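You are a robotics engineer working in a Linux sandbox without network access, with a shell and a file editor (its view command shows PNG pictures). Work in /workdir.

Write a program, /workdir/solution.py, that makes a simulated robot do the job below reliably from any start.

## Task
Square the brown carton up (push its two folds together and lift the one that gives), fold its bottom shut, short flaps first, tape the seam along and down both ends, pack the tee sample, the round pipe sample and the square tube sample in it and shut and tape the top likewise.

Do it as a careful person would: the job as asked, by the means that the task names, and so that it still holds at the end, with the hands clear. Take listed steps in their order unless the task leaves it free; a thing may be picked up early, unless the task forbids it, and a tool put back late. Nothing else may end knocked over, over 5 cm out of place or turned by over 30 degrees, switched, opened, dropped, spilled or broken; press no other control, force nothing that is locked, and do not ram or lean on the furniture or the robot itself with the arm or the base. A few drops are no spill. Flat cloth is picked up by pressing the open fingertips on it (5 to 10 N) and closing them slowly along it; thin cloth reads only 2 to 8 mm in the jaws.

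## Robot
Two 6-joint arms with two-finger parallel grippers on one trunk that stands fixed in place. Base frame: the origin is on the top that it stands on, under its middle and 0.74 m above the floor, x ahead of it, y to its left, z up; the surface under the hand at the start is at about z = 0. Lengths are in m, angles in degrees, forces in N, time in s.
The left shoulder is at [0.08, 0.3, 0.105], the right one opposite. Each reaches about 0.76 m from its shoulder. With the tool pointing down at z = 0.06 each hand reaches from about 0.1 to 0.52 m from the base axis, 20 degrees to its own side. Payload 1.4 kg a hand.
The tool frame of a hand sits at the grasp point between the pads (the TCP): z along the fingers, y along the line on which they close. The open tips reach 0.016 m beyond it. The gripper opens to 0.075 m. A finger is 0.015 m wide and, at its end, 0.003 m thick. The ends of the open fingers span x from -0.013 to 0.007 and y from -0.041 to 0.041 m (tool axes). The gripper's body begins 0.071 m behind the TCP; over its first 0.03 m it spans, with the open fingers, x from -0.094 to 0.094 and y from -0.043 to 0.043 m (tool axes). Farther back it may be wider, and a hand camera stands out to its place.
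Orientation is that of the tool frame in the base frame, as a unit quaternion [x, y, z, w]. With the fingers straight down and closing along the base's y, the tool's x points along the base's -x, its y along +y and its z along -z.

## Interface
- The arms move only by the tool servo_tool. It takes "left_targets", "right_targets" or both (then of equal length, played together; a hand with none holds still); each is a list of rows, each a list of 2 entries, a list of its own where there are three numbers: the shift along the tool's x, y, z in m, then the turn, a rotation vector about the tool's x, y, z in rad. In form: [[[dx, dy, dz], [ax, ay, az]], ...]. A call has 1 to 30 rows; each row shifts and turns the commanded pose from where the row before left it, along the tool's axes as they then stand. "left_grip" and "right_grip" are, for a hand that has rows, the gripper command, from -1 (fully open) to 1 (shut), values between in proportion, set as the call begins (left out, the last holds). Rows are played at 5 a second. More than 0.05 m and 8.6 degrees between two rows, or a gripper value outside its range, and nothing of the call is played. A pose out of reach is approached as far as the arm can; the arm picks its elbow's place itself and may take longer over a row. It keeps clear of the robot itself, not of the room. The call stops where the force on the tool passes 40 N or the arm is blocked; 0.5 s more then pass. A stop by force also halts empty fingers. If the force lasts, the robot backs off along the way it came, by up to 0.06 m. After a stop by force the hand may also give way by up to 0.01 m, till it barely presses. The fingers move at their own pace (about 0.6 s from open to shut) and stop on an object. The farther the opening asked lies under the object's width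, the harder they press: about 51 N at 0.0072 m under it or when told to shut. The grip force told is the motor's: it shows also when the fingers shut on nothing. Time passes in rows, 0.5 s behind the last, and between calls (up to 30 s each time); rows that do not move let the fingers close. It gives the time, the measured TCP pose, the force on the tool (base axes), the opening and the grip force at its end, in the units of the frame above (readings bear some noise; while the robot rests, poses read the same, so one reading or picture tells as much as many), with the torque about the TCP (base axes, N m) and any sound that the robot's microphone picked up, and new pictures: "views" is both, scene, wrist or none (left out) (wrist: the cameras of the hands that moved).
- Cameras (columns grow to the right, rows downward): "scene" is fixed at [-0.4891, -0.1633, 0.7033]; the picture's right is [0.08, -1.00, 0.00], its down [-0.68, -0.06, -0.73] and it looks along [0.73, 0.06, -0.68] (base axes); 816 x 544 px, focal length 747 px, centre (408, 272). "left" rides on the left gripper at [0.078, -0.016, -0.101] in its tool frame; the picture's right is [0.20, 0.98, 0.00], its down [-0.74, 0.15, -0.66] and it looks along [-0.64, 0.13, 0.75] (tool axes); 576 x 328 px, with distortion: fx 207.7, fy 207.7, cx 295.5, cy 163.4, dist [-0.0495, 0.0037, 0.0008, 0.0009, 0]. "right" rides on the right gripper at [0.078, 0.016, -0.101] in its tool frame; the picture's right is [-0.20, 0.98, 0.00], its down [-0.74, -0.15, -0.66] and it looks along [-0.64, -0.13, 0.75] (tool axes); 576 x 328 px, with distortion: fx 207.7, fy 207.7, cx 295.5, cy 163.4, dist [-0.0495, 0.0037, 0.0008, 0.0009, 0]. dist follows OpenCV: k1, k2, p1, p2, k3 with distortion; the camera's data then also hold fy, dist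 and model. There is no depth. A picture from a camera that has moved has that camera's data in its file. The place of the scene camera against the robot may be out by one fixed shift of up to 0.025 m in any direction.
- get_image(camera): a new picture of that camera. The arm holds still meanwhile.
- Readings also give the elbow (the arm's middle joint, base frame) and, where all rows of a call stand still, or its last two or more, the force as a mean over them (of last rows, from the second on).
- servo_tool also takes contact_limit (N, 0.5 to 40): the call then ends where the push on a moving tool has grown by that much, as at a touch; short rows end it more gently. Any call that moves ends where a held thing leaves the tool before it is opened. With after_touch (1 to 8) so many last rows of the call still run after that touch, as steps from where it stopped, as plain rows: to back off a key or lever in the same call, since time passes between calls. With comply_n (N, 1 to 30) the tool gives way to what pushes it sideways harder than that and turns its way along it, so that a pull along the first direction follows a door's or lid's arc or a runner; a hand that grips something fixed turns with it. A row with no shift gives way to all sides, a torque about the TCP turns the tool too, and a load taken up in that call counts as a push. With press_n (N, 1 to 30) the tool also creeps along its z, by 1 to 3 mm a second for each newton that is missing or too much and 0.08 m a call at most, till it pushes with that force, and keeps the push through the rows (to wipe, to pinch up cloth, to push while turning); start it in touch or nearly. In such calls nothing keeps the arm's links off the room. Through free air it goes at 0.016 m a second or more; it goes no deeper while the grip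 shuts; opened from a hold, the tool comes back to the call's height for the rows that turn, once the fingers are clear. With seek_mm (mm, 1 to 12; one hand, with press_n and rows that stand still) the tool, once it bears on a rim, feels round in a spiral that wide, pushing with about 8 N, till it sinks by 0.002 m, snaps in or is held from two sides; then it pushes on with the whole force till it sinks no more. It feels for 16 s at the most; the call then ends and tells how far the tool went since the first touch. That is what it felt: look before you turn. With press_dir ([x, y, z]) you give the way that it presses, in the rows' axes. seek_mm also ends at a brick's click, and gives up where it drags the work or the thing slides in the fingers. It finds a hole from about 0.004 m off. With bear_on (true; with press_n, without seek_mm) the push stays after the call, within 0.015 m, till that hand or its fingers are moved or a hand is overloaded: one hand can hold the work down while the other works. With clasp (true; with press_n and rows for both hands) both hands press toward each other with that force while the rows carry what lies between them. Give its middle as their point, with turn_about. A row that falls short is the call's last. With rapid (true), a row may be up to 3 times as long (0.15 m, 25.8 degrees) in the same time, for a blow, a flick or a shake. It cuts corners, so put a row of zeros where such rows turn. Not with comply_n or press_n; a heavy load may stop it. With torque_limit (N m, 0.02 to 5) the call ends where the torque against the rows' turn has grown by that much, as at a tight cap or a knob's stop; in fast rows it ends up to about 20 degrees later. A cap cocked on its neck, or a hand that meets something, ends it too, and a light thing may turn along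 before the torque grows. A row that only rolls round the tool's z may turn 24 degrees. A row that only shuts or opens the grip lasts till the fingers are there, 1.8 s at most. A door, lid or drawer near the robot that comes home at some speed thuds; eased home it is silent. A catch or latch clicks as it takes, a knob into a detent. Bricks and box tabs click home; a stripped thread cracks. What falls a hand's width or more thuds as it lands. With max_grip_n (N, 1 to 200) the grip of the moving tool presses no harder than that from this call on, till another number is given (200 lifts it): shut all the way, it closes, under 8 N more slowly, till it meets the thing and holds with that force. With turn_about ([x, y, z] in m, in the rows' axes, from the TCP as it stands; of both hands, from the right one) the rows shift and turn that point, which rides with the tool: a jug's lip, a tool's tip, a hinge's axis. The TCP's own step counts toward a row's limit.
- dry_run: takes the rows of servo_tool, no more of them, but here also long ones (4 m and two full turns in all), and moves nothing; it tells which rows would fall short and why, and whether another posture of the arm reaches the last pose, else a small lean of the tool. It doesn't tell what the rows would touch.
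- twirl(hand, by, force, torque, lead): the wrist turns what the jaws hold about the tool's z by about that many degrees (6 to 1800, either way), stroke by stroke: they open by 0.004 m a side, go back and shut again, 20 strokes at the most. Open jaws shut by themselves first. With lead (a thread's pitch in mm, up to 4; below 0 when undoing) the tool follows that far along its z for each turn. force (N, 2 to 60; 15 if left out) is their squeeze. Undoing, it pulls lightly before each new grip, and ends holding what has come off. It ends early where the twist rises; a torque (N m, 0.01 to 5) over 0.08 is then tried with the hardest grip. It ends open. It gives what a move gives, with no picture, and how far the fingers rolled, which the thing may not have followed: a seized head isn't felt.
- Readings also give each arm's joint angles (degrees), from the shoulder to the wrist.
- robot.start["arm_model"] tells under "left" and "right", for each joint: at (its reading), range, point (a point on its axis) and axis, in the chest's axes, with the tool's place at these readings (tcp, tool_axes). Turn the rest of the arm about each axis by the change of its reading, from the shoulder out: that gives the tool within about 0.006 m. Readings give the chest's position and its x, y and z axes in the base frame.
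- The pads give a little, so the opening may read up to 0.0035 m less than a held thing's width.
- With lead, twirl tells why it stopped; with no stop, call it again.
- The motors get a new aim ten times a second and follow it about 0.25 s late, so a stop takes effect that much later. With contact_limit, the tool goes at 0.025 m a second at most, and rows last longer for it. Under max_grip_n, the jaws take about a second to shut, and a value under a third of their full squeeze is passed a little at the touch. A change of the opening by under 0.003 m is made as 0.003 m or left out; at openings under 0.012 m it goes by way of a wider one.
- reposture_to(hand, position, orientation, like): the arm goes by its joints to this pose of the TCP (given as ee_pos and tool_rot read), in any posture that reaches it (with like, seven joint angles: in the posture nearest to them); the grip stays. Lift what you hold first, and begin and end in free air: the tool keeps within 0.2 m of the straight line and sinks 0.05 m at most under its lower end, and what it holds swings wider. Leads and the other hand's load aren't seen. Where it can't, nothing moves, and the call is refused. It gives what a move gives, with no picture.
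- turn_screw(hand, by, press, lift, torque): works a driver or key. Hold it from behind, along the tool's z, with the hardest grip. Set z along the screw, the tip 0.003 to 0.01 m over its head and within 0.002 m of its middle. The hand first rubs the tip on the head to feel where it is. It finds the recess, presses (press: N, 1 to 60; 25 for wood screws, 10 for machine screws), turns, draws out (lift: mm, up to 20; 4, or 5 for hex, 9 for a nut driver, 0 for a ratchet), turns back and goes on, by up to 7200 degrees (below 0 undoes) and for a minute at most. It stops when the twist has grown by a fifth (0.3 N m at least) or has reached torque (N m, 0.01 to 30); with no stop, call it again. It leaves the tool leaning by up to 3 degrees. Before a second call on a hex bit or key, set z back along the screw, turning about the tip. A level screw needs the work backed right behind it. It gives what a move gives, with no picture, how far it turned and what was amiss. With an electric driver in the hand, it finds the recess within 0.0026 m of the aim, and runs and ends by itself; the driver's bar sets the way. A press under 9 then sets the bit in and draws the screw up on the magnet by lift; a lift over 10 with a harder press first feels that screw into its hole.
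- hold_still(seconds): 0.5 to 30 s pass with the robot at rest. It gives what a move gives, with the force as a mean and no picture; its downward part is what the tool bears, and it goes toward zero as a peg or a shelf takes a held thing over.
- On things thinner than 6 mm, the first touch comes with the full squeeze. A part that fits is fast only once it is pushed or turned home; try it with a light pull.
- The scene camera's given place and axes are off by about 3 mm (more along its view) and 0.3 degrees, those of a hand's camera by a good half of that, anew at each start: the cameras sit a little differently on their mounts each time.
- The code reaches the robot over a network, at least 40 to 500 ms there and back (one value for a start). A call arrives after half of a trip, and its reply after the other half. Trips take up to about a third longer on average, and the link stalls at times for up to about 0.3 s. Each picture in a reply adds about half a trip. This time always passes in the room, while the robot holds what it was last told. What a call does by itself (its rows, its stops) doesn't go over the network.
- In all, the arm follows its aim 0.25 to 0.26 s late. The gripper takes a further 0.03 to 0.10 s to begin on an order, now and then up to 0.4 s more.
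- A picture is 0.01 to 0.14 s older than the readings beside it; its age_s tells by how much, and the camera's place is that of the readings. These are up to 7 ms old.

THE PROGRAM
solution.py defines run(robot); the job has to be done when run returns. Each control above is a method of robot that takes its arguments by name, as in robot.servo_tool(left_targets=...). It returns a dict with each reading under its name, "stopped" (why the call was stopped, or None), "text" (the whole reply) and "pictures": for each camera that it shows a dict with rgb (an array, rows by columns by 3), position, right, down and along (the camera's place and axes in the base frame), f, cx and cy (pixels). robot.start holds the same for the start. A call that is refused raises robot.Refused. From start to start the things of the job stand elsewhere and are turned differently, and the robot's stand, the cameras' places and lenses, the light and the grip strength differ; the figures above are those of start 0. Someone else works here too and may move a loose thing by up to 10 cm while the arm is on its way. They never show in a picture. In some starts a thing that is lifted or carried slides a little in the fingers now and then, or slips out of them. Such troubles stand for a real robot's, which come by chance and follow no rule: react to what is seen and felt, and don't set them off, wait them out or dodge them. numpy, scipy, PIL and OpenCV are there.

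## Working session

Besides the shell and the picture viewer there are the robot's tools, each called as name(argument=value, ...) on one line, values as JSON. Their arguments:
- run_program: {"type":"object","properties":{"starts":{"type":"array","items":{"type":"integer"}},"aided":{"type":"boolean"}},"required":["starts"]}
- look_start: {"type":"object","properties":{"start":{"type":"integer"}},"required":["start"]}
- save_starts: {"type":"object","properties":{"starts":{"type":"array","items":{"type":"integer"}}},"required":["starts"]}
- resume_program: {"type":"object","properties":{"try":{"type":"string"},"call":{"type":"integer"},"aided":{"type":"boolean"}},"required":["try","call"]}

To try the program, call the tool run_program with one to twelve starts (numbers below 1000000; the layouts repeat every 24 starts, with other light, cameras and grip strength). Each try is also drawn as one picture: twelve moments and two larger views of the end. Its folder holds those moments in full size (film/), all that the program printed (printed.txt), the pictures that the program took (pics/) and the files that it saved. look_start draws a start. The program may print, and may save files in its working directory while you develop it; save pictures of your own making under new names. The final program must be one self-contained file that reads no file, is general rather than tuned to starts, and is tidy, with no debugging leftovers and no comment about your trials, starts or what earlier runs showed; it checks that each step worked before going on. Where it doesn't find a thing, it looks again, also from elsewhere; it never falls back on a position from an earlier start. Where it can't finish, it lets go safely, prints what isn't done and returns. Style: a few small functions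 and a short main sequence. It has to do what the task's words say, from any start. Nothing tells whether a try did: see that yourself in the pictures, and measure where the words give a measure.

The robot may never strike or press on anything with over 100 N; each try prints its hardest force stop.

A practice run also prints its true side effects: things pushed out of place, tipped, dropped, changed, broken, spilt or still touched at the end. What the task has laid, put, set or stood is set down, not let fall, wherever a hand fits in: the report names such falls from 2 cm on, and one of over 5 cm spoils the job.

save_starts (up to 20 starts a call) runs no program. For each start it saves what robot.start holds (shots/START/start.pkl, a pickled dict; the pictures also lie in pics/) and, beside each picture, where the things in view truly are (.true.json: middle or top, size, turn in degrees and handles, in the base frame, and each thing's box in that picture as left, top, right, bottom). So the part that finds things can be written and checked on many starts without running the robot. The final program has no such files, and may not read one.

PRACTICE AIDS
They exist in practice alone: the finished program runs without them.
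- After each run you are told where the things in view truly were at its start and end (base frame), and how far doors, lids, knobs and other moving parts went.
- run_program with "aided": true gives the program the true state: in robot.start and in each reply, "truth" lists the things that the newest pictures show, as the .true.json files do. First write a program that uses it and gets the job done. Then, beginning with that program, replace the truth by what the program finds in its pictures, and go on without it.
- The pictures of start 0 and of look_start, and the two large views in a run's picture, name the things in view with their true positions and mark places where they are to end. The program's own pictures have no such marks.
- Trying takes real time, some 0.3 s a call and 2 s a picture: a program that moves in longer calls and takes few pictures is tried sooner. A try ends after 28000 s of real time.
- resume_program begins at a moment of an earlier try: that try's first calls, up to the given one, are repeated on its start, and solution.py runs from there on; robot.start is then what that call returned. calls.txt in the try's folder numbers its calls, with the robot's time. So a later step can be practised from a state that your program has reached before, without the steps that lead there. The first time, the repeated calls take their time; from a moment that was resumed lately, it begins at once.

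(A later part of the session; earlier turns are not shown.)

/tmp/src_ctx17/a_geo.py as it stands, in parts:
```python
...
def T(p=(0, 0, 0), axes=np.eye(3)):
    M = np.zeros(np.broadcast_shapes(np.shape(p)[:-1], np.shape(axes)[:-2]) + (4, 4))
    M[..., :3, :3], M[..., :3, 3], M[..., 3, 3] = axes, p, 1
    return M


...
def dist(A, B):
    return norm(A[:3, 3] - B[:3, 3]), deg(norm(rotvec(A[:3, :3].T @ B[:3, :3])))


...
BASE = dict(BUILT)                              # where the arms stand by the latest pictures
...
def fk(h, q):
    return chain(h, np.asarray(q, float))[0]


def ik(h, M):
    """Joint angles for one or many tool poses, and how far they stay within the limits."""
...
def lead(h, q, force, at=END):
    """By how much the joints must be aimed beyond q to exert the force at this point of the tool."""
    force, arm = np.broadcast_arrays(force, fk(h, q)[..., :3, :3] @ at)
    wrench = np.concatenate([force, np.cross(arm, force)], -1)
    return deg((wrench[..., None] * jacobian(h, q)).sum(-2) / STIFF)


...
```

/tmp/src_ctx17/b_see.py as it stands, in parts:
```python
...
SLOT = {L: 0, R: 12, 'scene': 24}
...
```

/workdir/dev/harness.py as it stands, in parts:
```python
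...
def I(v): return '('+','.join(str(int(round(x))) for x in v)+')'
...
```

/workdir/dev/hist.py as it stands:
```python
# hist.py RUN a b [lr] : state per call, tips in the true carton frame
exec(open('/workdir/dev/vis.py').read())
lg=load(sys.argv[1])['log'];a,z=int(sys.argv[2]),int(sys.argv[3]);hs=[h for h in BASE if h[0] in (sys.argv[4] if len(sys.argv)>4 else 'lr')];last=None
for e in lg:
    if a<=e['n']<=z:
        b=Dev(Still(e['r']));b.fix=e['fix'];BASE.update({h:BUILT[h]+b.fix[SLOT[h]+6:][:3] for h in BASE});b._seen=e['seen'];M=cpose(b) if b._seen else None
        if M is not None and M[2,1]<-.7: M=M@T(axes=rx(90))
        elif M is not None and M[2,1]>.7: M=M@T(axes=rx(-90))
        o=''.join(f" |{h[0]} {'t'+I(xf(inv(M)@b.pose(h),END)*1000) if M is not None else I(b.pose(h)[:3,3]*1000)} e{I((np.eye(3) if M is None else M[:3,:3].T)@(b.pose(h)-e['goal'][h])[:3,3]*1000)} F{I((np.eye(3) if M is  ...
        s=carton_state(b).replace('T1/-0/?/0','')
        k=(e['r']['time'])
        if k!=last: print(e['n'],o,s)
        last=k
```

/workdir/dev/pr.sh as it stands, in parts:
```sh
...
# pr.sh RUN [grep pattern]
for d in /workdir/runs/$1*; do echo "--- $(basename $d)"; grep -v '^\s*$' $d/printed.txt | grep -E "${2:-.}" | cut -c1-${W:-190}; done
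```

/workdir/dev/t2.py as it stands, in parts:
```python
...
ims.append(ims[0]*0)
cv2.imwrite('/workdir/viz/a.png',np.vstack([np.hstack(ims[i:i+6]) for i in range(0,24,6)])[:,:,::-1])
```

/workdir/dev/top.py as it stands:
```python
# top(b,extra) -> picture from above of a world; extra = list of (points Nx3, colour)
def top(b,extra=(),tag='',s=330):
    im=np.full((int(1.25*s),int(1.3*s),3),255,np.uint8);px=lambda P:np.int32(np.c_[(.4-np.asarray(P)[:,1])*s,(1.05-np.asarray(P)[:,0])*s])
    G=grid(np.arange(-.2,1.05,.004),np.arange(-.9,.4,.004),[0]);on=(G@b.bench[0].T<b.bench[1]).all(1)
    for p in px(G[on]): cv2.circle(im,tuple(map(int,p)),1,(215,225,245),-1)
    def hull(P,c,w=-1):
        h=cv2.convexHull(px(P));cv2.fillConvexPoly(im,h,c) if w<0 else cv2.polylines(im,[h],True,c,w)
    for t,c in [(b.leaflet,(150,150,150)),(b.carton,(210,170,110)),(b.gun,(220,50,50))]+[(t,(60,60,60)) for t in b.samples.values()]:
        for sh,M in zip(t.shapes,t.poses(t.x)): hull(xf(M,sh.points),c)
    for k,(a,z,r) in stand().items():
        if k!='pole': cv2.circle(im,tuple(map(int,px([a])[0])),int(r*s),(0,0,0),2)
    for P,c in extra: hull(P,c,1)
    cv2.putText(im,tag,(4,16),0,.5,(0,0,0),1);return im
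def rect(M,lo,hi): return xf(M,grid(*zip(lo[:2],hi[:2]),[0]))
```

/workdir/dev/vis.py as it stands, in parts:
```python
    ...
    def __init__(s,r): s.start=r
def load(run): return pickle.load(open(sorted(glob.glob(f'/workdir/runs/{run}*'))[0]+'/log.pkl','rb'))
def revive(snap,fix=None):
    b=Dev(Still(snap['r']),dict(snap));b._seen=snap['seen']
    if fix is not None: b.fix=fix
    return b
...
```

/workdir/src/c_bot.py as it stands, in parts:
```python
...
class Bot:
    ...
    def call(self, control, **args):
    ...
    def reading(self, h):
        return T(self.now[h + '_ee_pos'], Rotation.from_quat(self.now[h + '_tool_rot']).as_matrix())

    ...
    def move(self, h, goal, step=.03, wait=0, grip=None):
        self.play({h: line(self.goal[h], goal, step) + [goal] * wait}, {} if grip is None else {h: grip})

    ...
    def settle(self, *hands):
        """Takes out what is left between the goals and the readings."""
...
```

```bash
cd /workdir && cat dev/off.py; ls runs/085_start10/pics | wc -l;  ls runs/085_start10/pics | tail -5; cat > dev/vw.py <<'E'
# vw.py RUN call,call.. : montage of the raw views of those calls
import sys,pickle,glob,cv2,numpy as np
lg=pickle.load(open(glob.glob('/workdir/runs/'+sys.argv[1]+'*')[0]+'/log.pkl','rb'));ns=eval('list('+sys.argv[2]+')' if 'range' in sys.argv[2] else sys.argv[2]+',')
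ims=[]
for n,name,p,_ in lg['views']:
    if n in ns:
        im=cv2.imdecode(p['rgb'],1)[...,::-1].copy()
        if name=='scene': im=cv2.resize(im[60:470,150:816] if len(sys.argv)<4 else im,(576,328),interpolation=cv2.INTER_AREA)
        cv2.putText(im,f'{n} {name}',(4,14),0,.5,(0,255,255),1);ims.append(im)
c=2 if len(ims)in(2,4) else 3
while len(ims)%c: ims.append(ims[0]*0)
cv2.imwrite('/workdir/viz/a.png',np.vstack([np.hstack(ims[i:i+c]) for i in range(0,len(ims),c)]))
E
python3 dev/vw.py 085_start10 "range(836,847)"
```

```text
exec(open('/workdir/dev/vis.py').read())
LAYOUT=pickle.load(open('/workdir/dev/layouts.pkl','rb'))
def world(k):
    b=Dev(Still(start(k)));ly=LAYOUT[k]
    for t in(b.leaflet,b.gun,b.carton): t.x[:3]=ly[t.name];b.solids[t.name]=t.solids(t.x)
    for c in(Tee,Pipe,Tube): t=c(*ly[c.name]);b.samples[t.name]=t;b.solids[t.name]=t.solids(t.x)
    g=ly['tape gun'];sq=abs(g[2]-5)<1;n=V(1,0,0) if sq else V(.707,.707,0);b.solids['wall']=[solid(T(),[-n],[-(.66 if sq else n[:2]@g[:2]+.51)])]
    u=V(n[1],-n[0],0);v0=.68 if sq else n[:2]@g[:2]+.535;b.bench=solid(T(),[n,-n,u],[v0,.75-v0,u[:2]@g[:2]+.42])
    b.goal={h:fk(h,REST[h]) for h in BASE};b.loose=('carton','tape gun','arm','others',*b.samples);return b
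def why(b,h,M,skip=(),gap=0):
    q,m=ik(h,M);P,r,s,e=b.balls(h,q,gap);r=r.copy();d={k:v.min() for k,v in off_stand(P,r).items() if k!=h}
    d['own']=np.minimum(off_stand(P,r)[h],to_segment(P,s,e)-.039-r)[:-11].min()-.005;r[:2]-=.03;d['table']=(P[:,2]-r).min()+.008
    d.update({k:outside(P,r,v) for k,v in b.solids.items() if k not in skip});k=min(d,key=d.get)
    return f'{I(q)} m{m:.0f} {k} {d[k]*1000:.0f}'
exec(open('/workdir/dev/top.py').read())
862
913_left.png
914_right.json
914_right.png
915_scene.json
915_scene.png
```

View /workdir/viz/a.png

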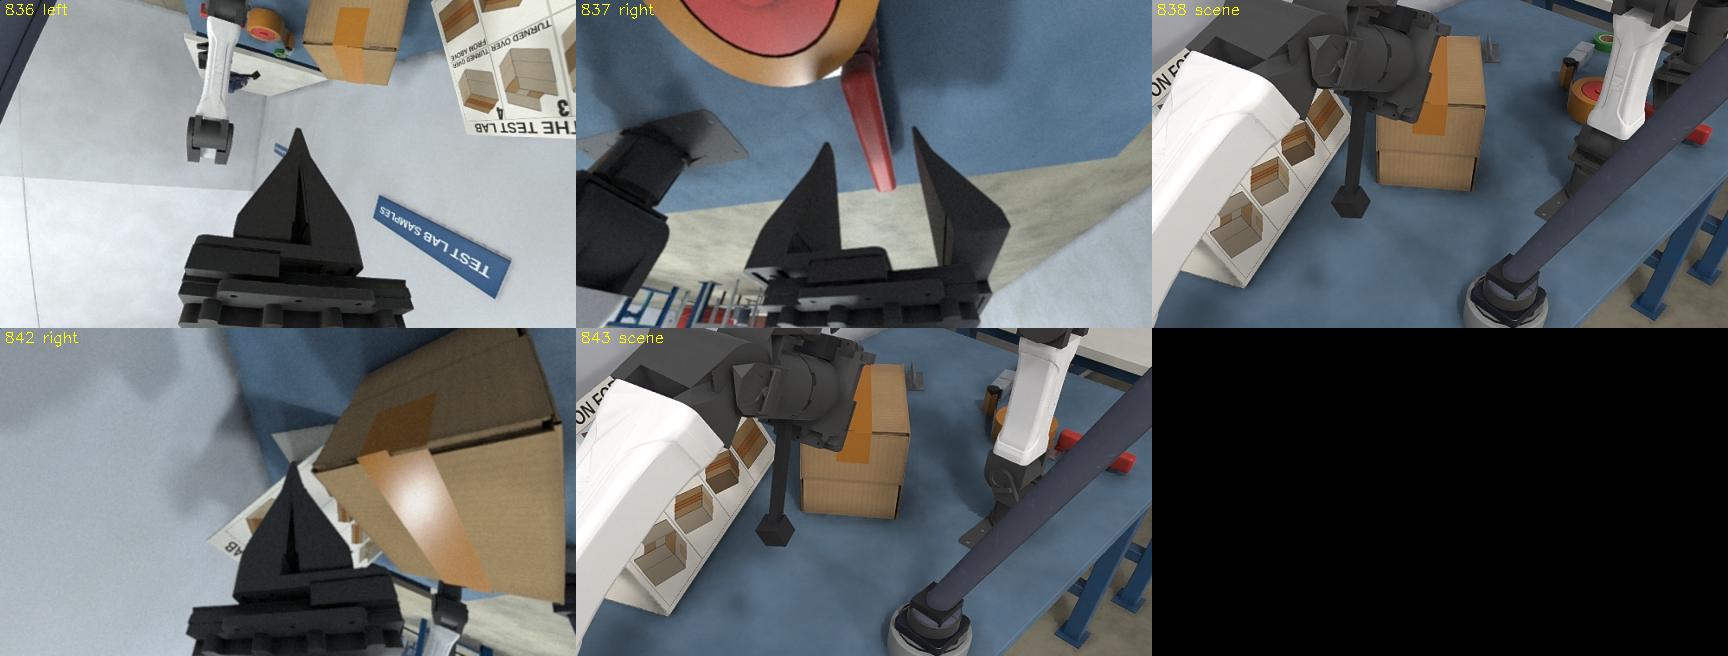

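```bash
cd /workdir && python3 dev/hist.py 085_start12 83 88 r; python3 dev/hist.py 085_start0 42 47 r;  python3 dev/hist.py 085_start0 95 104 r; python3 dev/vw.py 085_start0 45,46,47,93,94,95; sed -n '84,88p' runs/085_start12/calls.txt | cut -c1-300
```

```text
83  |r t(381,123,3) e(-1,-1,2) F(-5,-2,-1) g22 W2.0 C(211,-212,6)(-72,0,0)
84  |r t(384,132,61) e(3,4,1) F(-7,-6,-8) g22 W2.0 C(211,-212,6)(-72,0,0)
85  |r t(381,384,275) e(0,0,1) F(0,1,0) g22 W2.0 C(211,-212,6)(-72,0,0)
86  |r t(384,387,250) e(3,3,-23) F(1,0,-1) g22 W2.0 C(211,-212,6)(-72,0,0)
87  |r t(387,389,240) e(2,3,-25) F(0,0,-1) g22 W2.0 C(210,-212,8)(-72,-1,0)
88  |r t(373,373,241) e(2,6,-24) F(6,9,-2) g22 W2.0 C(211,-212,6)(-72,0,0)
42  |r t(352,-32,51) e(5,1,-9) F(1,-2,-9) g22 W2.0 C(156,-198,6)(-45,0,0)
43  |r t(576,316,290) e(-4,-1,14) F(-14,-12,-4) g22 W2.0 C(156,-198,6)(-45,0,0)
44  |r t(575,315,293) e(-5,-2,16) F(-14,-12,-4) g22 W2.0 C(156,-198,6)(-45,0,0)
95  |r t(561,319,259) e(0,3,-16) F(-5,-4,-8) g22 W2.0 C(156,-198,6)(-45,0,0)
99  |r t(562,318,260) e(1,0,2) F(6,2,-3) g22 W2.0 C(156,-198,6)(-45,0,0)
100  |r t(561,319,257) e(0,0,-2) F(10,7,-4) g22 W2.0 C(156,-198,6)(-45,0,0)
101  |r t(560,319,253) e(-1,1,-5) F(10,8,-5) g22 W2.0 C(156,-198,6)(-45,0,0)
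102  |r t(564,322,233) e(3,4,-25) F(1,2,-1) g22 W2.0 C(156,-198,6)(-45,0,0)
103  |r t(566,324,218) e(2,1,-14) F(0,0,1) g22 W2.0 C(156,-198,6)(-45,0,0)
104  |r t(569,323,208) e(2,1,-14) F(0,0,0) g22 W2.0 C(156,-197,8)(-45,-1,0)
84 162.8 s servo_tool
85 172.5 s servo_tool
86 173.3 s reposture_to
87 174.9 s servo_tool
88 176.1 s servo_tool
```

View /workdir/viz/a.png

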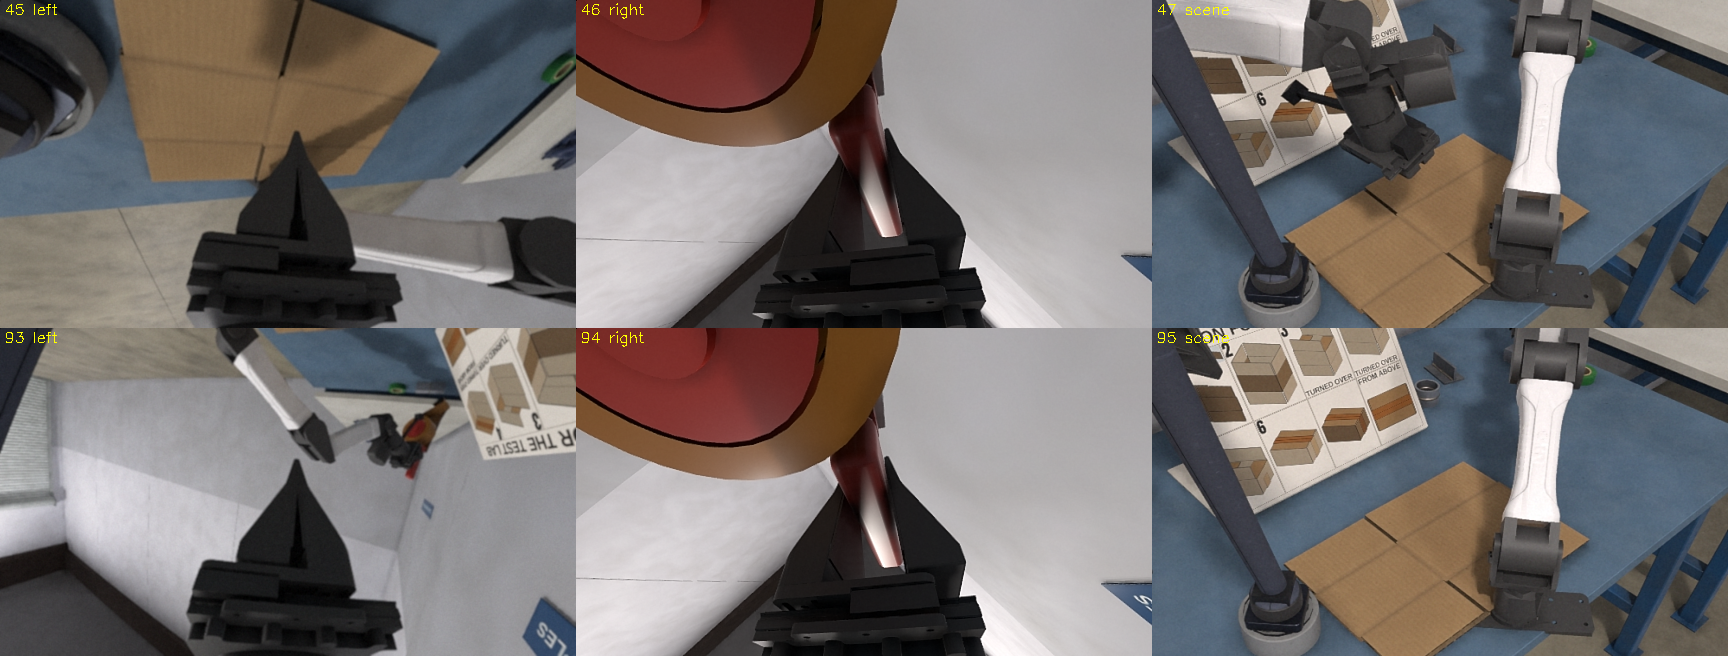

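```bash
cd /workdir; grep -l "was blocked" runs/*/printed.txt | head -30; cat > /tmp/q.py <<'E'
exec(open('/workdir/dev/off.py').read())
for run,ns in (('085_start0',range(41,45)),('085_start0',range(83,105)),('085_start12',range(83,89))):
    lg=load(run)
    for e in lg['log']:
        if e['n'] in ns:
            r=e['r'];q=np.array(r['right_joint angles']);g=ik(R,e['goal'][R])[0]
            qq=ik(R,T(r['right_ee_pos'],Rotation.from_quat(r['right_tool_rot']).as_matrix()))[0]
            ld=sum(lead(R,g,*p) for p in e['push'][R]) if e['push'][R] else np.zeros(6)
            print(e['n'],round(r['time'],1),np.round(qq,1),'goal',np.round(g-e['fix'][12:18],1),'lead',np.round(ld,1),r['right_wrist_force'],r['right_moment'])
E
python3 /tmp/q.py | cut -c1-230
```

```text
runs/054_start12/printed.txt
runs/056_start12/printed.txt
runs/065_start12/printed.txt
runs/066_start12/printed.txt
runs/080_start12/printed.txt
runs/085_start0/printed.txt
runs/085_start12/printed.txt
41 98.3 [-31.7  21.8 100.3  60.1   8.9 107.2] goal [-31.   22.7 100.7  59.2   8.7 108.5] lead [0. 0. 0. 0. 0. 0.] [0.0, 1.4, 4.6] [-0.13, 0.03, 0.0]
42 100.1 [-30.9  21.4  89.3  72.4   8.6 109. ] goal [-30.2  20.2  90.3  72.3   8.7 109.4] lead [ 0.  -1.1 -0.8 -0.3 -2.8 -0.1] [-0.9, -2.0, -8.8] [-0.34, 0.11, 0.06]
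43 109.5 [ -6.9  54.2  59.9 -52.8  -1.2   0.1] goal [ -6.9  56.9  58.9 -53.7  -1.3  -0.1] lead [ 0.  -2.4 -1.7 -6.9 -0.3 -0.6] [-18.5, 1.2, -4.2] [0.2, 0.24, 0.12]
44 110.5 [ -6.9  54.2  60.  -53.3  -1.3  -0.4] goal [ -6.9  56.9  58.9 -53.7  -1.3  -0.1] lead [ 0.  -2.4 -1.7 -6.9 -0.3 -0.6] [-16.7, 1.0, -4.4] [0.21, 0.26, 0.06]
83 168.9 [-31.   21.4  89.2  73.5   8.  114.4] goal [-30.5  20.4  90.1  73.2   8.4 114.6] lead [ 0.  -1.2 -0.9 -0.5 -2.8 -0.1] [-1.4, -1.3, -7.7] [-0.4, 0.2, 0.11]
84 178.3 [ -6.9  54.2  60.2 -52.9  -1.5   0.1] goal [ -6.9  56.9  58.9 -53.7  -1.4  -0.1] lead [ 0.  -2.4 -1.7 -6.9 -0.3 -0.6] [-17.9, 2.1, -4.9] [0.27, 0.28, -0.05]
85 178.3 [ -6.9  54.2  60.2 -52.9  -1.5   0.1] goal [ -6.9  56.9  58.9 -53.7  -1.4  -0.1] lead [ 0.  -2.4 -1.7 -6.9 -0.3 -0.6] [-17.9, 2.1, -4.9] [0.27, 0.28, -0.05]
86 178.3 [ -6.9  54.2  60.2 -52.9  -1.5   0.1] goal [ -6.9  56.9  58.9 -53.7  -1.4  -0.1] lead [ 0.  -2.4 -1.7 -6.9 -0.3 -0.6] [-17.9, 2.1, -4.9] [0.27, 0.28, -0.05]
87 178.3 [ -6.9  54.2  60.2 -52.9  -1.5   0.1] goal [ -6.9  56.9  58.9 -53.7  -1.4  -0.1] lead [ 0.  -2.4 -1.7 -6.9 -0.3 -0.6] [-17.9, 2.1, -4.9] [0.27, 0.28, -0.05]
88 181.6 [ -6.1  53.3  68.2 -56.9  -1.6  -0.4] goal [ -6.1  52.2  67.7 -57.7  -1.4  -0.1] lead [ 0.  -2.3 -1.6 -6.9 -0.3 -0.6] [16.9, -2.5, -6.4] [0.25, 0.22, -0.02]
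89 181.6 [ -6.1  53.3  68.2 -56.9  -1.6  -0.4] goal [ -6.1  52.2  67.7 -57.7  -1.4  -0.1] lead [ 0.  -2.3 -1.6 -6.9 -0.3 -0.6] [16.9, -2.5, -6.4] [0.25, 0.22, -0.02]
90 181.6 [ -6.1  53.3  68.2 -56.9  -1.6  -0.4] goal [ -6.1  52.2  67.7 -57.7  -1.4  -0.1] lead [ 0.  -2.3 -1.6 -6.9 -0.3 -0.6] [16.9, -2.5, -6.4] [0.25, 0.22, -0.02]
91 181.6 [ -6.1  53.3  68.2 -56.9  -1.6  -0.4] goal [ -6.1  52.2  67.7 -57.7  -1.4  -0.1] lead [ 0.  -2.3 -1.6 -6.9 -0.3 -0.6] [16.9, -2.5, -6.4] [0.25, 0.22, -0.02]
92 185.1 [ -5.9  52.6  68.2 -57.7  -1.5  -0.4] goal [ -5.9  52.6  67.1 -57.4  -1.4  -0.1] lead [ 0.  -2.3 -1.6 -6.9 -0.3 -0.6] [-6.4, 0.1, -8.4] [0.21, -0.02, 0.02]
93 185.1 [ -5.9  52.6  68.2 -57.7  -1.5  -0.4] goal [ -5.9  52.6  67.1 -57.4  -1.4  -0.1] lead [ 0.  -2.3 -1.6 -6.9 -0.3 -0.6] [-6.4, 0.1, -8.4] [0.21, -0.02, 0.02]
94 185.1 [ -5.9  52.6  68.2 -57.7  -1.5  -0.4] goal [ -5.9  52.6  67.1 -57.4  -1.4  -0.1] lead [ 0.  -2.3 -1.6 -6.9 -0.3 -0.6] [-6.4, 0.1, -8.4] [0.21, -0.02, 0.02]
95 185.1 [ -5.9  52.6  68.2 -57.7  -1.5  -0.4] goal [ -5.9  52.6  67.1 -57.4  -1.4  -0.1] lead [ 0.  -2.3 -1.6 -6.9 -0.3 -0.6] [-6.4, 0.1, -8.4] [0.21, -0.02, 0.02]
96 185.1 [ -5.9  52.6  68.2 -57.7  -1.5  -0.4] goal [ -5.9  52.6  67.1 -57.4  -1.4  -0.1] lead [ 0.  -2.3 -1.6 -6.9 -0.3 -0.6] [-6.4, 0.1, -8.4] [0.21, -0.02, 0.02]
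97 185.1 [ -5.9  52.6  68.2 -57.7  -1.5  -0.4] goal [ -5.9  52.6  67.1 -57.4  -1.4  -0.1] lead [ 0.  -2.3 -1.6 -6.9 -0.3 -0.6] [-6.4, 0.1, -8.4] [0.21, -0.02, 0.02]
98 185.1 [ -5.9  52.6  68.2 -57.7  -1.5  -0.4] goal [ -5.9  52.6  67.1 -57.4  -1.4  -0.1] lead [ 0.  -2.3 -1.6 -6.9 -0.3 -0.6] [-6.4, 0.1, -8.4] [0.21, -0.02, 0.02]
99 188.7 [ -5.8  52.7  68.1 -58.   -1.6  -3.6] goal [ -5.5  53.6  68.3 -58.9  -1.7  -4.3] lead [ 0.  -2.3 -1.6 -6.9 -0.4 -0.8] [5.6, -2.3, -2.9] [0.29, 0.27, -0.06]
100 189.6 [ -5.7  52.6  68.8 -58.5  -1.9  -4.8] goal [ -5.5  53.6  68.3 -58.9  -1.7  -4.3] lead [ 0.  -2.3 -1.6 -6.9 -0.4 -0.8] [12.2, -1.9, -3.9] [0.32, 0.2, -0.03]
101 190.6 [ -5.7  52.7  69.3 -58.6  -2.   -4.4] goal [ -5.5  53.6  68.3 -58.9  -1.7  -4.3] lead [ 0.  -2.3 -1.6 -6.9 -0.4 -0.8] [13.1, -1.6, -5.1] [0.09, 0.03, -0.12]
102 192.1 [ -5.7  52.8  69.5 -54.7  -2.   -3.8] goal [ -5.5  53.6  68.3 -58.9  -1.7  -4.3] lead [ 0.  -2.3 -1.6 -6.9 -0.4 -0.8] [2.3, 0.2, -0.6] [0.05, -0.15, 0.0]
103 193.0 [ -5.8  52.9  69.6 -51.9  -2.1  -3.6] goal [ -5.4  54.   68.9 -55.3  -1.8  -3.9] lead [0. 0. 0. 0. 0. 0.] [-0.5, 0.1, 0.6] [0.02, 0.13, 0.08]
104 194.8 [ -5.8  52.9  69.6 -51.9  -2.1  -3.6] goal [ -5.4  54.   68.9 -55.3  -1.8  -3.9] lead [0. 0. 0. 0. 0. 0.] [0.0, 0.6, 0.2] [0.06, 0.21, 0.05]
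83 161.3 [-37.4  39.4  72.2  66.4   3.  104.9] goal [-36.   42.1  69.9  65.4   2.9 106. ] lead [0. 0. 0. 0. 0. 0.] [-3.9, 3.5, 0.1] [-0.17, -0.06, 0.08]
84 162.8 [-36.9  39.3  59.2  78.1   2.6 105.4] goal [-35.6  42.   56.5  79.    2.8 106.4] lead [ 0.  -1.4 -0.9 -0.5 -3.1 -0. ] [-7.6, 4.8, -8.4] [-0.43, 0.18, 0.01]
85 172.5 [-15.3  30.5  96.9 -63.6  -3.5  -3.2] goal [-14.5  34.8  93.7 -66.1  -2.6  -3.4] lead [ 0.  -2.1 -1.6 -7.  -0.3 -0.6] [0.9, 0.0, -0.4] [0.0, -0.06, -0.01]
86 173.3 [-15.4  30.9  97.2 -59.6  -3.4  -3.1] goal [-14.6  33.9  93.5 -63.5  -2.8  -3.5] lead [0. 0. 0. 0. 0. 0.] [0.2, -1.0, -0.8] [0.03, -0.11, 0.01]
87 174.9 [-15.4  30.9  97.3 -59.2  -3.5  -3. ] goal [-14.6  33.9  93.5 -63.5  -2.8  -3.5] lead [0. 0. 0. 0. 0. 0.] [-0.5, 0.0, -1.1] [0.01, -0.13, 0.0]
88 176.1 [-15.3  26.6 102.7 -57.6  -3.6  -3.1] goal [-14.6  27.9  99.5 -58.4  -2.7  -3.3] lead [0. 0. 0. 0. 0. 0.] [10.3, -3.3, -2.5] [0.11, -0.25, -0.07]
```

```bash
cd /workdir && cat > /tmp/q.py <<'E'
exec(open('/workdir/dev/off.py').read())
for run,ns in (('085_start10',range(0,850)),('085_start0',range(83,105)),('085_start12',range(83,89))):
    lg=load(run);last=0
    for e in lg['log']:
        if e['n'] in ns:
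          for h in BASE:
            r=e['r'];g=ik(h,e['goal'][h])[0]
            if not e['push'][h]: continue
            ld=sum(lead(h,g,*p) for p in e['push'][h])
            d=dist(fk(h,g+ld),fk(h,g-e['fix'][SLOT[h]:][:6]*0));M=T(r[h+'_ee_pos'],Rotation.from_quat(r[h+'_tool_rot']).as_matrix());d2=dist(fk(h,g+ld-e['fix'][SLOT[h]:][:6]),M)
            if d[0]>.06 and abs(d[0]-last)>.003: print(run[-3:],e['n'],h,I(ld),round(d[0],3),round(d2[0],3),round(d[1]));last=d[0]
E
python3 /tmp/q.py | cut -c1-230; grep -h -B3 "was blocked" runs/0{65,66,80}_start12/printed.txt | cut -c1-200
```

```text
t10 177 left (0,4,3,11,-5,2) 0.095 0.085 19
t10 188 left (0,3,2,7,-6,2) 0.07 0.062 14
t10 189 right (2,1,2,12,-4,2) 0.061 0.061 16
t10 190 right (3,1,3,19,-6,4) 0.096 0.092 26
t10 191 right (4,1,4,26,-9,5) 0.128 0.122 36
t10 192 left (1,4,-1,-10,-14,-1) 0.064 0.063 16
t10 192 right (5,2,6,33,-11,6) 0.157 0.151 45
t10 193 left (1,4,-1,-10,-14,-1) 0.064 0.063 16
t10 193 right (5,2,6,32,-11,6) 0.155 0.151 45
t10 194 left (1,4,-1,-10,-14,-1) 0.064 0.063 16
t10 194 right (5,2,6,32,-11,6) 0.155 0.151 45
t10 195 right (4,2,5,30,-10,6) 0.147 0.14 42
t10 196 right (4,1,5,28,-10,6) 0.139 0.128 39
t10 197 right (3,1,4,23,-9,5) 0.119 0.105 32
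t10 198 right (3,1,3,19,-8,4) 0.099 0.084 26
t10 199 right (2,1,2,14,-7,3) 0.077 0.063 20
t10 201 left (0,3,2,5,-7,1) 0.06 0.053 12
t10 202 left (0,3,2,7,-6,2) 0.07 0.062 14
t10 203 left (0,4,2,8,-6,2) 0.075 0.066 15
t10 472 left (0,4,3,9,2,0) 0.079 0.062 17
t10 473 left (0,5,5,12,3,0) 0.101 0.082 22
t10 482 left (0,5,5,13,3,0) 0.106 0.086 24
t10 484 left (0,5,5,14,4,0) 0.109 0.088 25
t10 516 left (-3,3,2,2,9,-3) 0.067 0.077 13
t10 523 left (-2,3,2,6,6,-2) 0.071 0.065 13
t10 526 left (-1,4,3,7,4,-1) 0.074 0.055 14
t10 528 left (0,4,3,9,2,-1) 0.077 0.06 15
t10 595 left (0,5,5,12,3,0) 0.102 0.08 22
t10 604 left (0,5,5,15,3,0) 0.109 0.086 25
t10 637 left (-1,3,2,6,6,-2) 0.072 0.062 14
t10 639 left (-1,4,3,8,4,-1) 0.075 0.067 14
t10 665 left (0,4,4,10,1,0) 0.086 0.08 18
t10 666 left (0,6,5,13,2,0) 0.11 0.101 23
t10 744 left (0,4,3,8,1,0) 0.073 0.058 15
t10 745 left (0,6,4,12,2,0) 0.108 0.097 22
t10 746 left (0,7,5,16,2,0) 0.134 0.12 28
t10 750 left (0,7,5,12,2,0) 0.123 0.111 24
t10 778 left (0,6,4,14,-6,0) 0.109 0.098 24
rt0 84 right (0,-2,-2,-7,0,-1) 0.073 0.052 11
t12 85 right (0,-2,-2,-7,0,-1) 0.066 0.055 11
#0 find leaflet 3v 0.63 (466,20,-44) err (0,3)[-0.8] 0.9s
   >>#1 ['stopped in row 4 (left hand): the arm was blocked; the commanded pose is now the measured one']
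TROUBLE a move was stopped: stopped in row 4 (left hand): the arm was blocked; the commanded pose is now the measured one ['job:932', 'survey:824', 'glance:816', 'peer:699', 'travel:680', 'play:876']
--
#0 find leaflet 3v 0.63 (467,19,-44) err (1,2)[-0.6] 1.4s
   >>#1 ['stopped in row 4 (left hand): the arm was blocked; the commanded pose is now the measured one']
TROUBLE a move was stopped: stopped in row 4 (left hand): the arm was blocked; the commanded pose is now the measured one ['job:1048', 'survey:936', 'travel:699', 'play:992']
--
   dry right hand would fall short: row 8, 9, 10, 11, 12, 13, 14, 15 (row 8: the arm would meet the other arm; short by 0.006 m and 1.0 degrees; no clear posture reaches the last pose from here)
   dry right hand would fall short: row 14, 15 (row 14: the arm would meet the other arm; short by 0.004 m and 1.0 degrees; no clear posture reaches the last pose from here)
#579 (152,-15,40,0,0) ro (153,15,-13) F (-7,2,3) Y31 lean-6 d(2,3,-3) C(0,0)0
   >>#581 ['stopped in row 3 (left hand): the arm was blocked (hand on something outside); the commanded pose is now the measured one']
TROUBLE a move was stopped: stopped in row 3 (left hand): the arm was blocked (hand on something outside); the commanded pose is now the measured one ['job:1913', 'tape:1789', 'stroke:1733', 'roll:170
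```

```bash
cd /workdir && cat src/h_flaps.py src/k_pack.py src/e_survey.py
```

```text
# ---------------------------------------------------------------- folding the flaps

RIGHT, FAR, LEFT, NEAR = range(4)


def spot(c, i, angle, reach=.057, along=0):
    """A frame on the outside of upper flap i (or of its wall): x out of the card, z away from the hinge."""
    return c.poses(c.x)[i] @ T(V(WALL / 2, 0, HINGE[i]), ry(-angle)) @ T((WALL / 2, along, reach))


def poke(c, F, off, angles, at=END):
    """The tool pose that has this point of the fingers over the spot F."""
    return T(xf(F, X * off), c.pose[:3, :3] @ pointing(*angles)) @ T(-at)


def finger_way(b, h, i, end, along, usual, span, gap=0, other=None):
    """Gives the pose of a finger on flap i for any angle, such that the hand clears the flaps on either side."""
    c, start = b.carton, b.carton.x[4 + i]
    beside = [part for k, part in enumerate(c.solids(c.x)) if (k - i) % 2 and k % 4 != LEFT]

    def pose(angle, off, x):
        return poke(c, spot(c, i, angle, .057 + 2 * off * (gap > 0), along), off, x, END + Y * gap / 2)

    def room(*x):
        poses = [pose(start, .02, x)] + [pose(a, 0, x) for a in np.linspace(start, end, 4)]
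        gaps = [b.apart(h, ik(h, M)[0], [other], 0) + .015 for M in poses[2:] if other is not None]
        return np.min(gaps + [b.fit(h, poses, ('carton', 'arm'), gap, beside),
                              skim(h, poses[0][..., :3, :3], spot(c, i, end)[:3, 0]) / 800 + .02], 0)

    best = choose(room, usual, span, .015)
    print('#way', h, I(best), round(float(room(*best)), 3))
    return lambda angle, off=0: pose(angle, off, best)


STANCE = {LEFT: ((0, 12, 0), (2, 25, 2), .06), RIGHT: ((135, 25, 0), (45, 40, 150), 0),
          NEAR: ((90, 42, 0), (45, 40, 150), 0)}      # of a hand that backs up a wall: angles, their span, opening


def backstop(b, h, i, along, others):
    """Gives the pose of the fingertips by wall i, clear of the other hand at these poses."""
    c, (usual, span, gap) = b.carton, STANCE[i]
    F = spot(c, i, 0, -.016, along)

    def room(*x):
        poses = [poke(c, F, off, x) for off in (0, .02)]
        return np.min([b.fit(h, poses, ('carton', 'arm'), gap, force=-7 * F[:3, 0]),
                       b.apart(h, ik(h, poses[0])[0], others, 0), skim(h, poses[0][..., :3, :3], F[:3, 0]) / 800], 0)

    best = choose(room, usual, span, .015)
    print('#stop', h, I(best), round(float(room(*best)), 3))
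    return lambda off: poke(c, F, off, best)


def sprung(angle):
    """Where a flap comes to rest that has been held at this angle."""
    return .78 * angle - 25


def bend(b, h, i, way, end, force, answer, firm, gap=0):
    """Folds flap i under a finger and holds it till the crease has set. The other hand meets the force with answer."""
    c, other, start = b.carton, OTHER[h], b.carton.x[4 + i]
    b.move(h, way(start), .008)
    angles = np.linspace(start, end, int((end - start) / 14) + 2)
    for a, z in zip(angles, angles[1:]):
        F = -spot(c, i, min(z, 120))[:3, 0] * force * min(1, .35 + (z - start) / 60)
        b.push = {h: [(F, END + Y * gap / 2)], other: [(answer(F), END)]}
        b.follow({h: [way(k) for k in np.linspace(a, z, 4)[1:]], **({other: [b.goal[other]]} if firm else {})}, .006, 2)
    for _ in range(2):
        b.hold(28)
    b.say('held', h, other)
    b.relax(*((L, R) if firm else (h,)))
    free = sprung(end) - 10
    b.play({h: [way(a) for a in np.arange(end, free, -4)] + [way(free, .015)], other: [b.goal[other]]})


def check_flap(b, i, end):
    """Looks whether flap i has stayed folded. Where a long one has not, the short ones have been in its way."""
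    angles = (sprung(end), 25, 3) if i in (FAR, NEAR) else (sprung(end), 3)
    b.carton = see(b, *[b.carton.but(upper=np.where(np.arange(4) == i, a, b.carton.x[4:])) for a in angles])
    if i in (FAR, NEAR) and b.carton.x[4 + i] < 30:
        b.carton.x[[4 + LEFT, 4 + RIGHT]] = 75


def fold_against(b, h, i, wall, end, force, along, usual, span, gap=0):
    """Folds flap i with one hand while a fingertip of the other backs the carton up at this wall."""
    other, start = OTHER[h], b.carton.x[4 + i]

    def plan():
        way = finger_way(b, h, i, end, along, usual, span, gap)
        stop = backstop(b, other, wall, -along, [way(a) for a in np.linspace(start, end, 4)])
        ways[:] = way, stop
        return {other: stop(.02), h: way(start, .02)}

    ways = []
    approach(b, b.carton, plan, {h: gap, other: STANCE[wall][2]})
    bring(b, plan())
    b.settle(L, R)
    (way, stop), out = ways, spot(b.carton, wall, 0)[:3, 0]
    b.move(other, stop(.001), .008)
    bend(b, h, i, way, end, force, lambda F: -out * .8 * max(0, F @ out), True, gap)
    b.move(other, stop(.02), .01)
    check_flap(b, i, end)


def on_top(c, x, y, z, head=0, pitch=48):
    """Fingers on the shut flaps."""
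    return tip(c.pose, V(x, y, c.height + HINGE[FAR] + WALL / 2 + .003 + z), head, pitch, 0)


def fold_held(b, i, end, force, hold, usual, span):
    """The right hand folds flap i while the left one holds the carton down at this point of its top."""
    def plan():
        ways[:] = [finger_way(b, R, i, end, .012 * (i == NEAR), usual, span, other=on_top(b.carton, *hold, 0))]
        return {L: on_top(b.carton, *hold, .065), R: ways[0](b.carton.x[4 + i], .02)}

    ways = []
    approach(b, b.carton, plan, {L: 0, R: 0})
    bring(b, plan())
    b.settle(L, R)
    c = b.carton
    b.move(R, ways[0](c.x[4 + i]), .008)
    for z, push in ((.035, 0), (.02, 4), (.008, 8), (0, 13), (0, 17)):
        b.push[L] = [(-Z * push, END)]
        b.move(L, on_top(c, *hold, z), .005)
    b.say('down', L)
    bend(b, R, i, ways[0], end, force, lambda F: F * (-.6, -.6, 0) - 17 * Z, False)
    b.relax(L)
    b.move(L, on_top(c, *hold, .065), .006)
    check_flap(b, i, end)


def shut(b):
    """Folds the upper flaps in. The short ones go first, and well past flat, since they spring back."""
    for _ in range(14):
        flaps = b.carton.x[4:]
        if flaps[RIGHT] > 35:
            slide(b, FOLDING, (.025, 7))
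        if flaps[RIGHT] < 35:
            fold_against(b, R, RIGHT, LEFT, 120, 7, 0, (20, 70, 0), (50, 15, 180))
        elif flaps[LEFT] < 35:
            fold_against(b, L, LEFT, RIGHT, 110, 6.5, 0, (0, 62, 0), (20, 15, 20))
        elif flaps[LEFT] < 85:
            fold_against(b, R, LEFT, LEFT, 152, 7, 0, (107, 76, 90), (60, 25, 180))
        elif flaps[RIGHT] < 85:
            fold_held(b, RIGHT, 155, 7, (-.098, 0), (20, 70, 0), (50, 15, 180))
        elif flaps[FAR] < 38:
            fold_against(b, L, FAR, NEAR, 92, 10, .03, (0, 40, 0), (10, 22, 10), .04)
        elif flaps[NEAR] < 38:
            fold_held(b, NEAR, 92, 10, (-.04, .033), (75, 38, 0), (40, 30, 150))
        else:
            return
    raise Trouble('the flaps do not stay folded')


# ---------------------------------------------------------------- packing

BERTHS = {Tee: (.047, 10), Pipe: (-.047, 0), Tube: (.005, 0)}     # across the carton, and how the hand leans there


def fetch(b, thing):
    """Takes a sample straight from above. One that lies too far off for that is first set down nearer."""
    for _ in range(3):
        see(b, thing, least=.5)
        if best_grasp(b, thing, True)[0] > .002:
            return pick(b, thing, True)
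        draw_near(b)
        bring_closer(b, thing)
    raise Trouble(f'the {thing.name} cannot be taken from above')


def pack(b, kind):
    """Sets a sample down in the middle of the carton's length, where the short flaps will pass over it."""
    def inside(y, z, lean):
        return b.carton.pose @ T((0, y, z), rx(lean) @ pointing(0, 90))

    thing, (y, lean) = b.samples[kind.name], BERTHS[kind]
    withdraw(b, L)
    fetch(b, thing)
    approach(b, b.carton, lambda: {R: inside(.005, .24, 19)})
    b.settle(R)
    M = inside(y, .007, lean) @ T(-b.held[1][:3, 3] * (0, 1, 1))
    way = [inside(.005, .24, 19), inside(.005, .17, 8), inside(0, .125, 0), shift(M, Z * .045)]
    for pose in way:
        b.move(R, pose, .015)
        b.settle(R)
        b.say('in', R)
    lower(b, M)
    if dist(b.pose(R), M)[0] > .016:
        raise Trouble(f'the {thing.name} does not go down into the carton')
    release(b, .009)
    del b.samples[thing.name], b.solids[thing.name]
    for pose in way[::-1]:
        b.move(R, pose, .015)


# ---------------------------------------------------------------- getting to know the bench

CELLS = grid(np.arange(-.2, 1, .005), np.arange(-1, .6, .005), [0]).reshape(-1, 240, 3)


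class Job(Bot):
    """The robot together with what it knows of the things."""

    def __init__(self, robot):
        super().__init__(robot)
        self.leaflet, self.gun = Leaflet(.45, -.05, -60), Gun(.35, -.4, 0)
        self.carton, self.samples = Carton(.2, -.1, -70, 2, 0, 0, 0, 0), {}
        self.first, self.held = self.joints(L), None     # held: a thing and its pose in the right hand
        self.bare = np.zeros(CELLS.shape[:2], bool)      # the cells that were seen as bare bench


def glance(b, h, target, slant=.6, distance=.3, roll=0):
    """A picture of the target, from above and from the arm's own side."""
    b.peer(h, target, unit((target - BASE[h]) * (1, 1, 0)) * slant - Z, distance, roll)
    return b.look(h)


def chart(b, views):
    """Notes where the bench is bare, and takes its far edge behind the leaflet for a wall."""
    b.align(views)
    b.bare = np.any([(v.at(v.colour, v.pixels(CELLS)) == BENCH) & ~v.hidden(CELLS) for v in views], 0)
    broad = cv2.morphologyEx(np.uint8(b.bare), cv2.MORPH_OPEN, np.ones((9, 9))) > 0
    if broad.sum() > 400:
        normals = rz(b.leaflet.x[2] + np.arange(-25, 26))[:, :, 1]
        far = np.percentile(CELLS[broad] @ normals.T, 99.8, axis=0)
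        i = np.argmin(far - normals @ b.leaflet.pose[:3, 3])
        P, r, _, _ = b.balls(L, b.first)
        hull = ConvexHull(CELLS[broad, :2]).equations
        b.bench = solid(T(), np.c_[hull[:, :2], 0 * hull[:, 2]], -hull[:, 2])
        b.solids['wall'] = [solid(T(), [-normals[i]], [-max(far[i] - .03, (P @ normals[i] + r).max() + .002)])]


def covered(view, things):
    """The pixels in which these things stand."""
    image = np.zeros(view.colour.shape, np.uint8)
    for thing in things:
        for shape, M in zip(thing.shapes, thing.poses(thing.x)):
            corners = cv2.convexHull(np.int32(view.pixels(xf(M, shape.points))))
            cv2.polylines(cv2.fillConvexPoly(image, corners, 1), [corners], True, 1, 7)
    return image > 0


def small_things(b, views):
    """Places where something as large as a sample stands on the open bench and belongs to nothing known."""
    P = CELLS + Z * .018
    seen = np.array([~v.hidden(P) & ~v.at(covered(v, (b.leaflet, b.gun, b.carton)), v.pixels(P), True) for v in views])
    full = seen & [v.at(v.colour, v.pixels(P)) != BENCH for v in views]
    known = outside(CELLS[..., None, :] + Z * .002, .008, b.obstacles(['clutter', 'others', 'wall'])) < 0
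    known |= np.min(list(off_stand(CELLS, .05).values()), 0) < 0
    ring = np.float32(abs(norm(grid(*[np.arange(-14, 15)] * 2), axis=1) - 12.5) < 2).reshape(29, 29)
    rough = cv2.filter2D(np.float32(~b.bare & ~known), -1, ring / ring.sum())
    score = cv2.blur(np.float32(full.sum(0) / (seen.sum(0) + .5) * ~known), (7, 7)) - 2 * rough
    score[known | (norm(CELLS - BASE[R], axis=-1) > .9) | (cv2.blur(np.float32(b.bare), (9, 9)) > .95)] = 0
    places = []
    while score.max() > .3 and len(places) < 8:
        places.append(CELLS.reshape(-1, 3)[score.argmax()])
        score[norm(CELLS - places[-1], axis=-1) < .065] = 0
    return places


def identify(b, p, views):
    """Notes the thing at p as the sample that it looks like, if any."""
    kinds = [kind(*p[:2], 0) for kind in (Tee, Pipe, Tube)]
    for kind in kinds:
        kind.share, kind.x, _, _ = seek(b, kind, views, (.04, .04, 90), .006)
    sample = max(kinds, key=lambda kind: kind.share)
    if sample.share > max(.5, getattr(b.samples.get(sample.name), 'share', 0)):
        b.samples[sample.name] = sample
        note(b, sample)


def find_samples(b, views):
    """Looks closely at each small thing on the bench, till the three samples are known."""
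    tried = []
    for spot in ((.6, -.25), (.45, -.55), (.65, -.45), (.35, -.15), (.25, -.6)):
        with suppress(Blocked):
            views = views + glance(b, R, V(*spot, 0), .5)
        chart(b, views)
        for p in small_things(b, views):
            if len(b.samples) < 3 and all(norm(p - q) > .03 for q in tried):
                tried.append(p)
                with suppress(Blocked):
                    identify(b, p, glance(b, R, p, .5, .22) + views[-1:])
        if len(b.samples) == 3:
            break
    b.solids['others'] = [box(T(p), (-.03, -.03, 0), (.03, .03, .03)) for p in small_things(b, views)
                          if outside(p[None] + Z * .002, .05, b.obstacles(['clutter'])) > 0]


def survey(b):
    """Finds the things, and from their pictures learns how far the robot's readings are off."""
    views = [b.view(*item) for item in b.robot.start['pictures'].items()]
    find(b, [b.leaflet], views, (.3, .45, 90), .03)
    chart(b, views)
    b.solids.update(clutter=[solid(T(), [Z], [.06])], leaflet=Thing.solids(b.leaflet, b.leaflet.x))
    for h in BASE:
        b.travel(h, fk(h, np.r_[b.joints(h)[0], -22, 88, 75, 0, 0]))
    b.solids['clutter'] += [(N, d + .015) for N, d in b.leaflet.solids(b.leaflet.x)]
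    views += glance(b, L, V(.2, 0, 0)) + glance(b, R, V(.3, -.25, 0), .2) + b.look('scene')
    find(b, [b.carton], views, (.3, .35, 90), .1)
    find(b, [b.leaflet], views, (.1, .1, 20), .03)
    middle = xf(b.carton.pose, X * .075)
    for slant, roll in ((.8, -70), (.5, 70)):
        views += glance(b, L, middle, slant, .3, roll) + glance(b, R, middle + X * .08, slant - .3, .3, roll)
    views += glance(b, R, V(.4, -.5, 0))
    find(b, [b.carton], views[6:], (.3, .35, 90), .04)
    find(b, [b.gun], views, (.35, .4, 180))
    find(b, [b.leaflet], views[3:], (.1, .1, 20))
    find_samples(b, views)
    del b.solids['clutter']
    missing = {kind.name for kind in (Carton, Gun, Tee, Pipe, Tube)} - set(b.solids)
    if missing:
        raise Trouble('not found: ' + ', '.join(sorted(missing)))
```

```bash
cd /workdir && grep -n "def revive" -A12 dev/vis.py | cut -c1-220; grep -n "class Still" -A12 dev/*.py | cut -c1-220 | head -20; cat > /tmp/q.py <<'E'
exec(open('/workdir/dev/off.py').read())
lg=load('085_start0')
for e in lg['views']:
    if e[0] in (47,87,91,95,98):
        s=e[3];r=s['r'];M=T(r['right_ee_pos'],Rotation.from_quat(r['right_tool_rot']).as_matrix());print(e[0],I((s['sent'][R]-M)[:3,3]*1000),dist(s['sent'][R],M),np.round(ik(R,s['sent'][R])[0]-ik(R,M)[0],1))
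e=[e for e in lg['views'] if e[0]==98][0];b=revive(e[3]);LG={x['n']:x for x in lg['log']}
class Rb:
    Refused=ValueError;n=98
    def servo_tool(s,**k):
        s.n+=1;return dict(LG[s.n]['r'],text='',stopped=None)
    def dry_run(s,**k): return dict(text='')
b.robot=Rb()
old=b.play
def play(p,g=()):
    M0=b.reading(R);old(p,g);M=b.reading(R);print(b.robot.n,I((b.sent[R]-M0)[:3,3]*1000),dist(b.sent[R],M0),dist(b.sent[R],M),np.round(ik(R,b.sent[R])[0]-ik(R,M0)[0],1))
b.play=play
b.move(R,LG[99]['goal'][R]);b.settle(R)
E
python3 /tmp/q.py | cut -c1-230
```

```text
6:def revive(snap,fix=None):
7-    b=Dev(Still(snap['r']),dict(snap));b._seen=snap['seen']
8-    if fix is not None: b.fix=fix
9-    return b
10-def review(e,fix=None,tints=None):
11-    n,name,p,snap=e;b=revive(snap,fix)
12-    if tints: b.tints=tints
13-    v=Job.view(b,name,dict(p,rgb=cv2.imdecode(p['rgb'],1)));v.n=n;return v
14-PAL=np.uint8([(200,100,0),(60,120,170),(0,160,255),(0,0,255),(0,255,0),(220,220,220)])
15-def draw(v,things,zoom=1,crop=False):
16-    im=np.uint8(255*np.clip(v.rgb[:,:,::-1]/255,0,1)**.8).copy();im[v.robot<9]=im[v.robot<9]*.7
17-    im=cv2.resize(im,None,fx=zoom,fy=zoom,interpolation=cv2.INTER_CUBIC)
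18-    for t in things:
dev/vis.py:3:class Still:
dev/vis.py-4-    def __init__(s,r): s.start=r
dev/vis.py-5-def load(run): return pickle.load(open(sorted(glob.glob(f'/workdir/runs/{run}*'))[0]+'/log.pkl','rb'))
dev/vis.py-6-def revive(snap,fix=None):
dev/vis.py-7-    b=Dev(Still(snap['r']),dict(snap));b._seen=snap['seen']
dev/vis.py-8-    if fix is not None: b.fix=fix
dev/vis.py-9-    return b
dev/vis.py-10-def review(e,fix=None,tints=None):
dev/vis.py-11-    n,name,p,snap=e;b=revive(snap,fix)
dev/vis.py-12-    if tints: b.tints=tints
dev/vis.py-13-    v=Job.view(b,name,dict(p,rgb=cv2.imdecode(p['rgb'],1)));v.n=n;return v
dev/vis.py-14-PAL=np.uint8([(200,100,0),(60,120,170),(0,160,255),(0,0,255),(0,255,0),(220,220,220)])
dev/vis.py-15-def draw(v,things,zoom=1,crop=False):
47 (-18,3,58) (np.float64(0.06114273825874612), np.float64(11.101619726903158)) [ 0.2 -0.3 -3.  -7.7  0.2 -1. ]
87 (-18,5,62) (np.float64(0.06487646799419129), np.float64(11.839291927080918)) [ 0.1 -0.3 -3.3 -8.  -1.2 -1.6]
91 (-29,8,96) (np.float64(0.10054631600622438), np.float64(13.854675509898575)) [ 0.2 -4.9 -0.8 -8.  -1.1 -1. ]
95 (-21,7,85) (np.float64(0.08820237959247777), np.float64(12.050076931554736)) [ 0.2 -3.1 -3.3 -5.5 -1.1 -1. ]
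98 (-21,7,85) (np.float64(0.08820237959247777), np.float64(12.050076931554736)) [ 0.2 -3.1 -3.3 -5.5 -1.1 -1. ]
99 (-19,9,58) (np.float64(0.0621420852588518), np.float64(12.100078762639626)) (np.float64(0.06123036586314344), np.float64(10.671064569351719)) [ 0.5 -2.  -0.3 -8.3 -1.6 -5.4]
100 (-23,11,67) (np.float64(0.07126163141885575), np.float64(11.559908324561293)) (np.float64(0.07372743123466555), np.float64(11.395920404415808)) [ 0.5 -3.2  0.3 -8.1 -1.7 -2.7]
101 (-19,11,63) (np.float64(0.06669696540712726), np.float64(9.272087129716851)) (np.float64(0.07001129017766076), np.float64(9.671729011263123)) [ 0.4 -3.2 -0.4 -5.4 -1.4  0.5]
102 (-21,10,85) (np.float64(0.08847912423451965), np.float64(11.734387531010041)) (np.float64(0.1082444434670659), np.float64(15.917847162571336)) [ 0.3 -3.4 -3.1 -5.1 -1.4  0.4]
```

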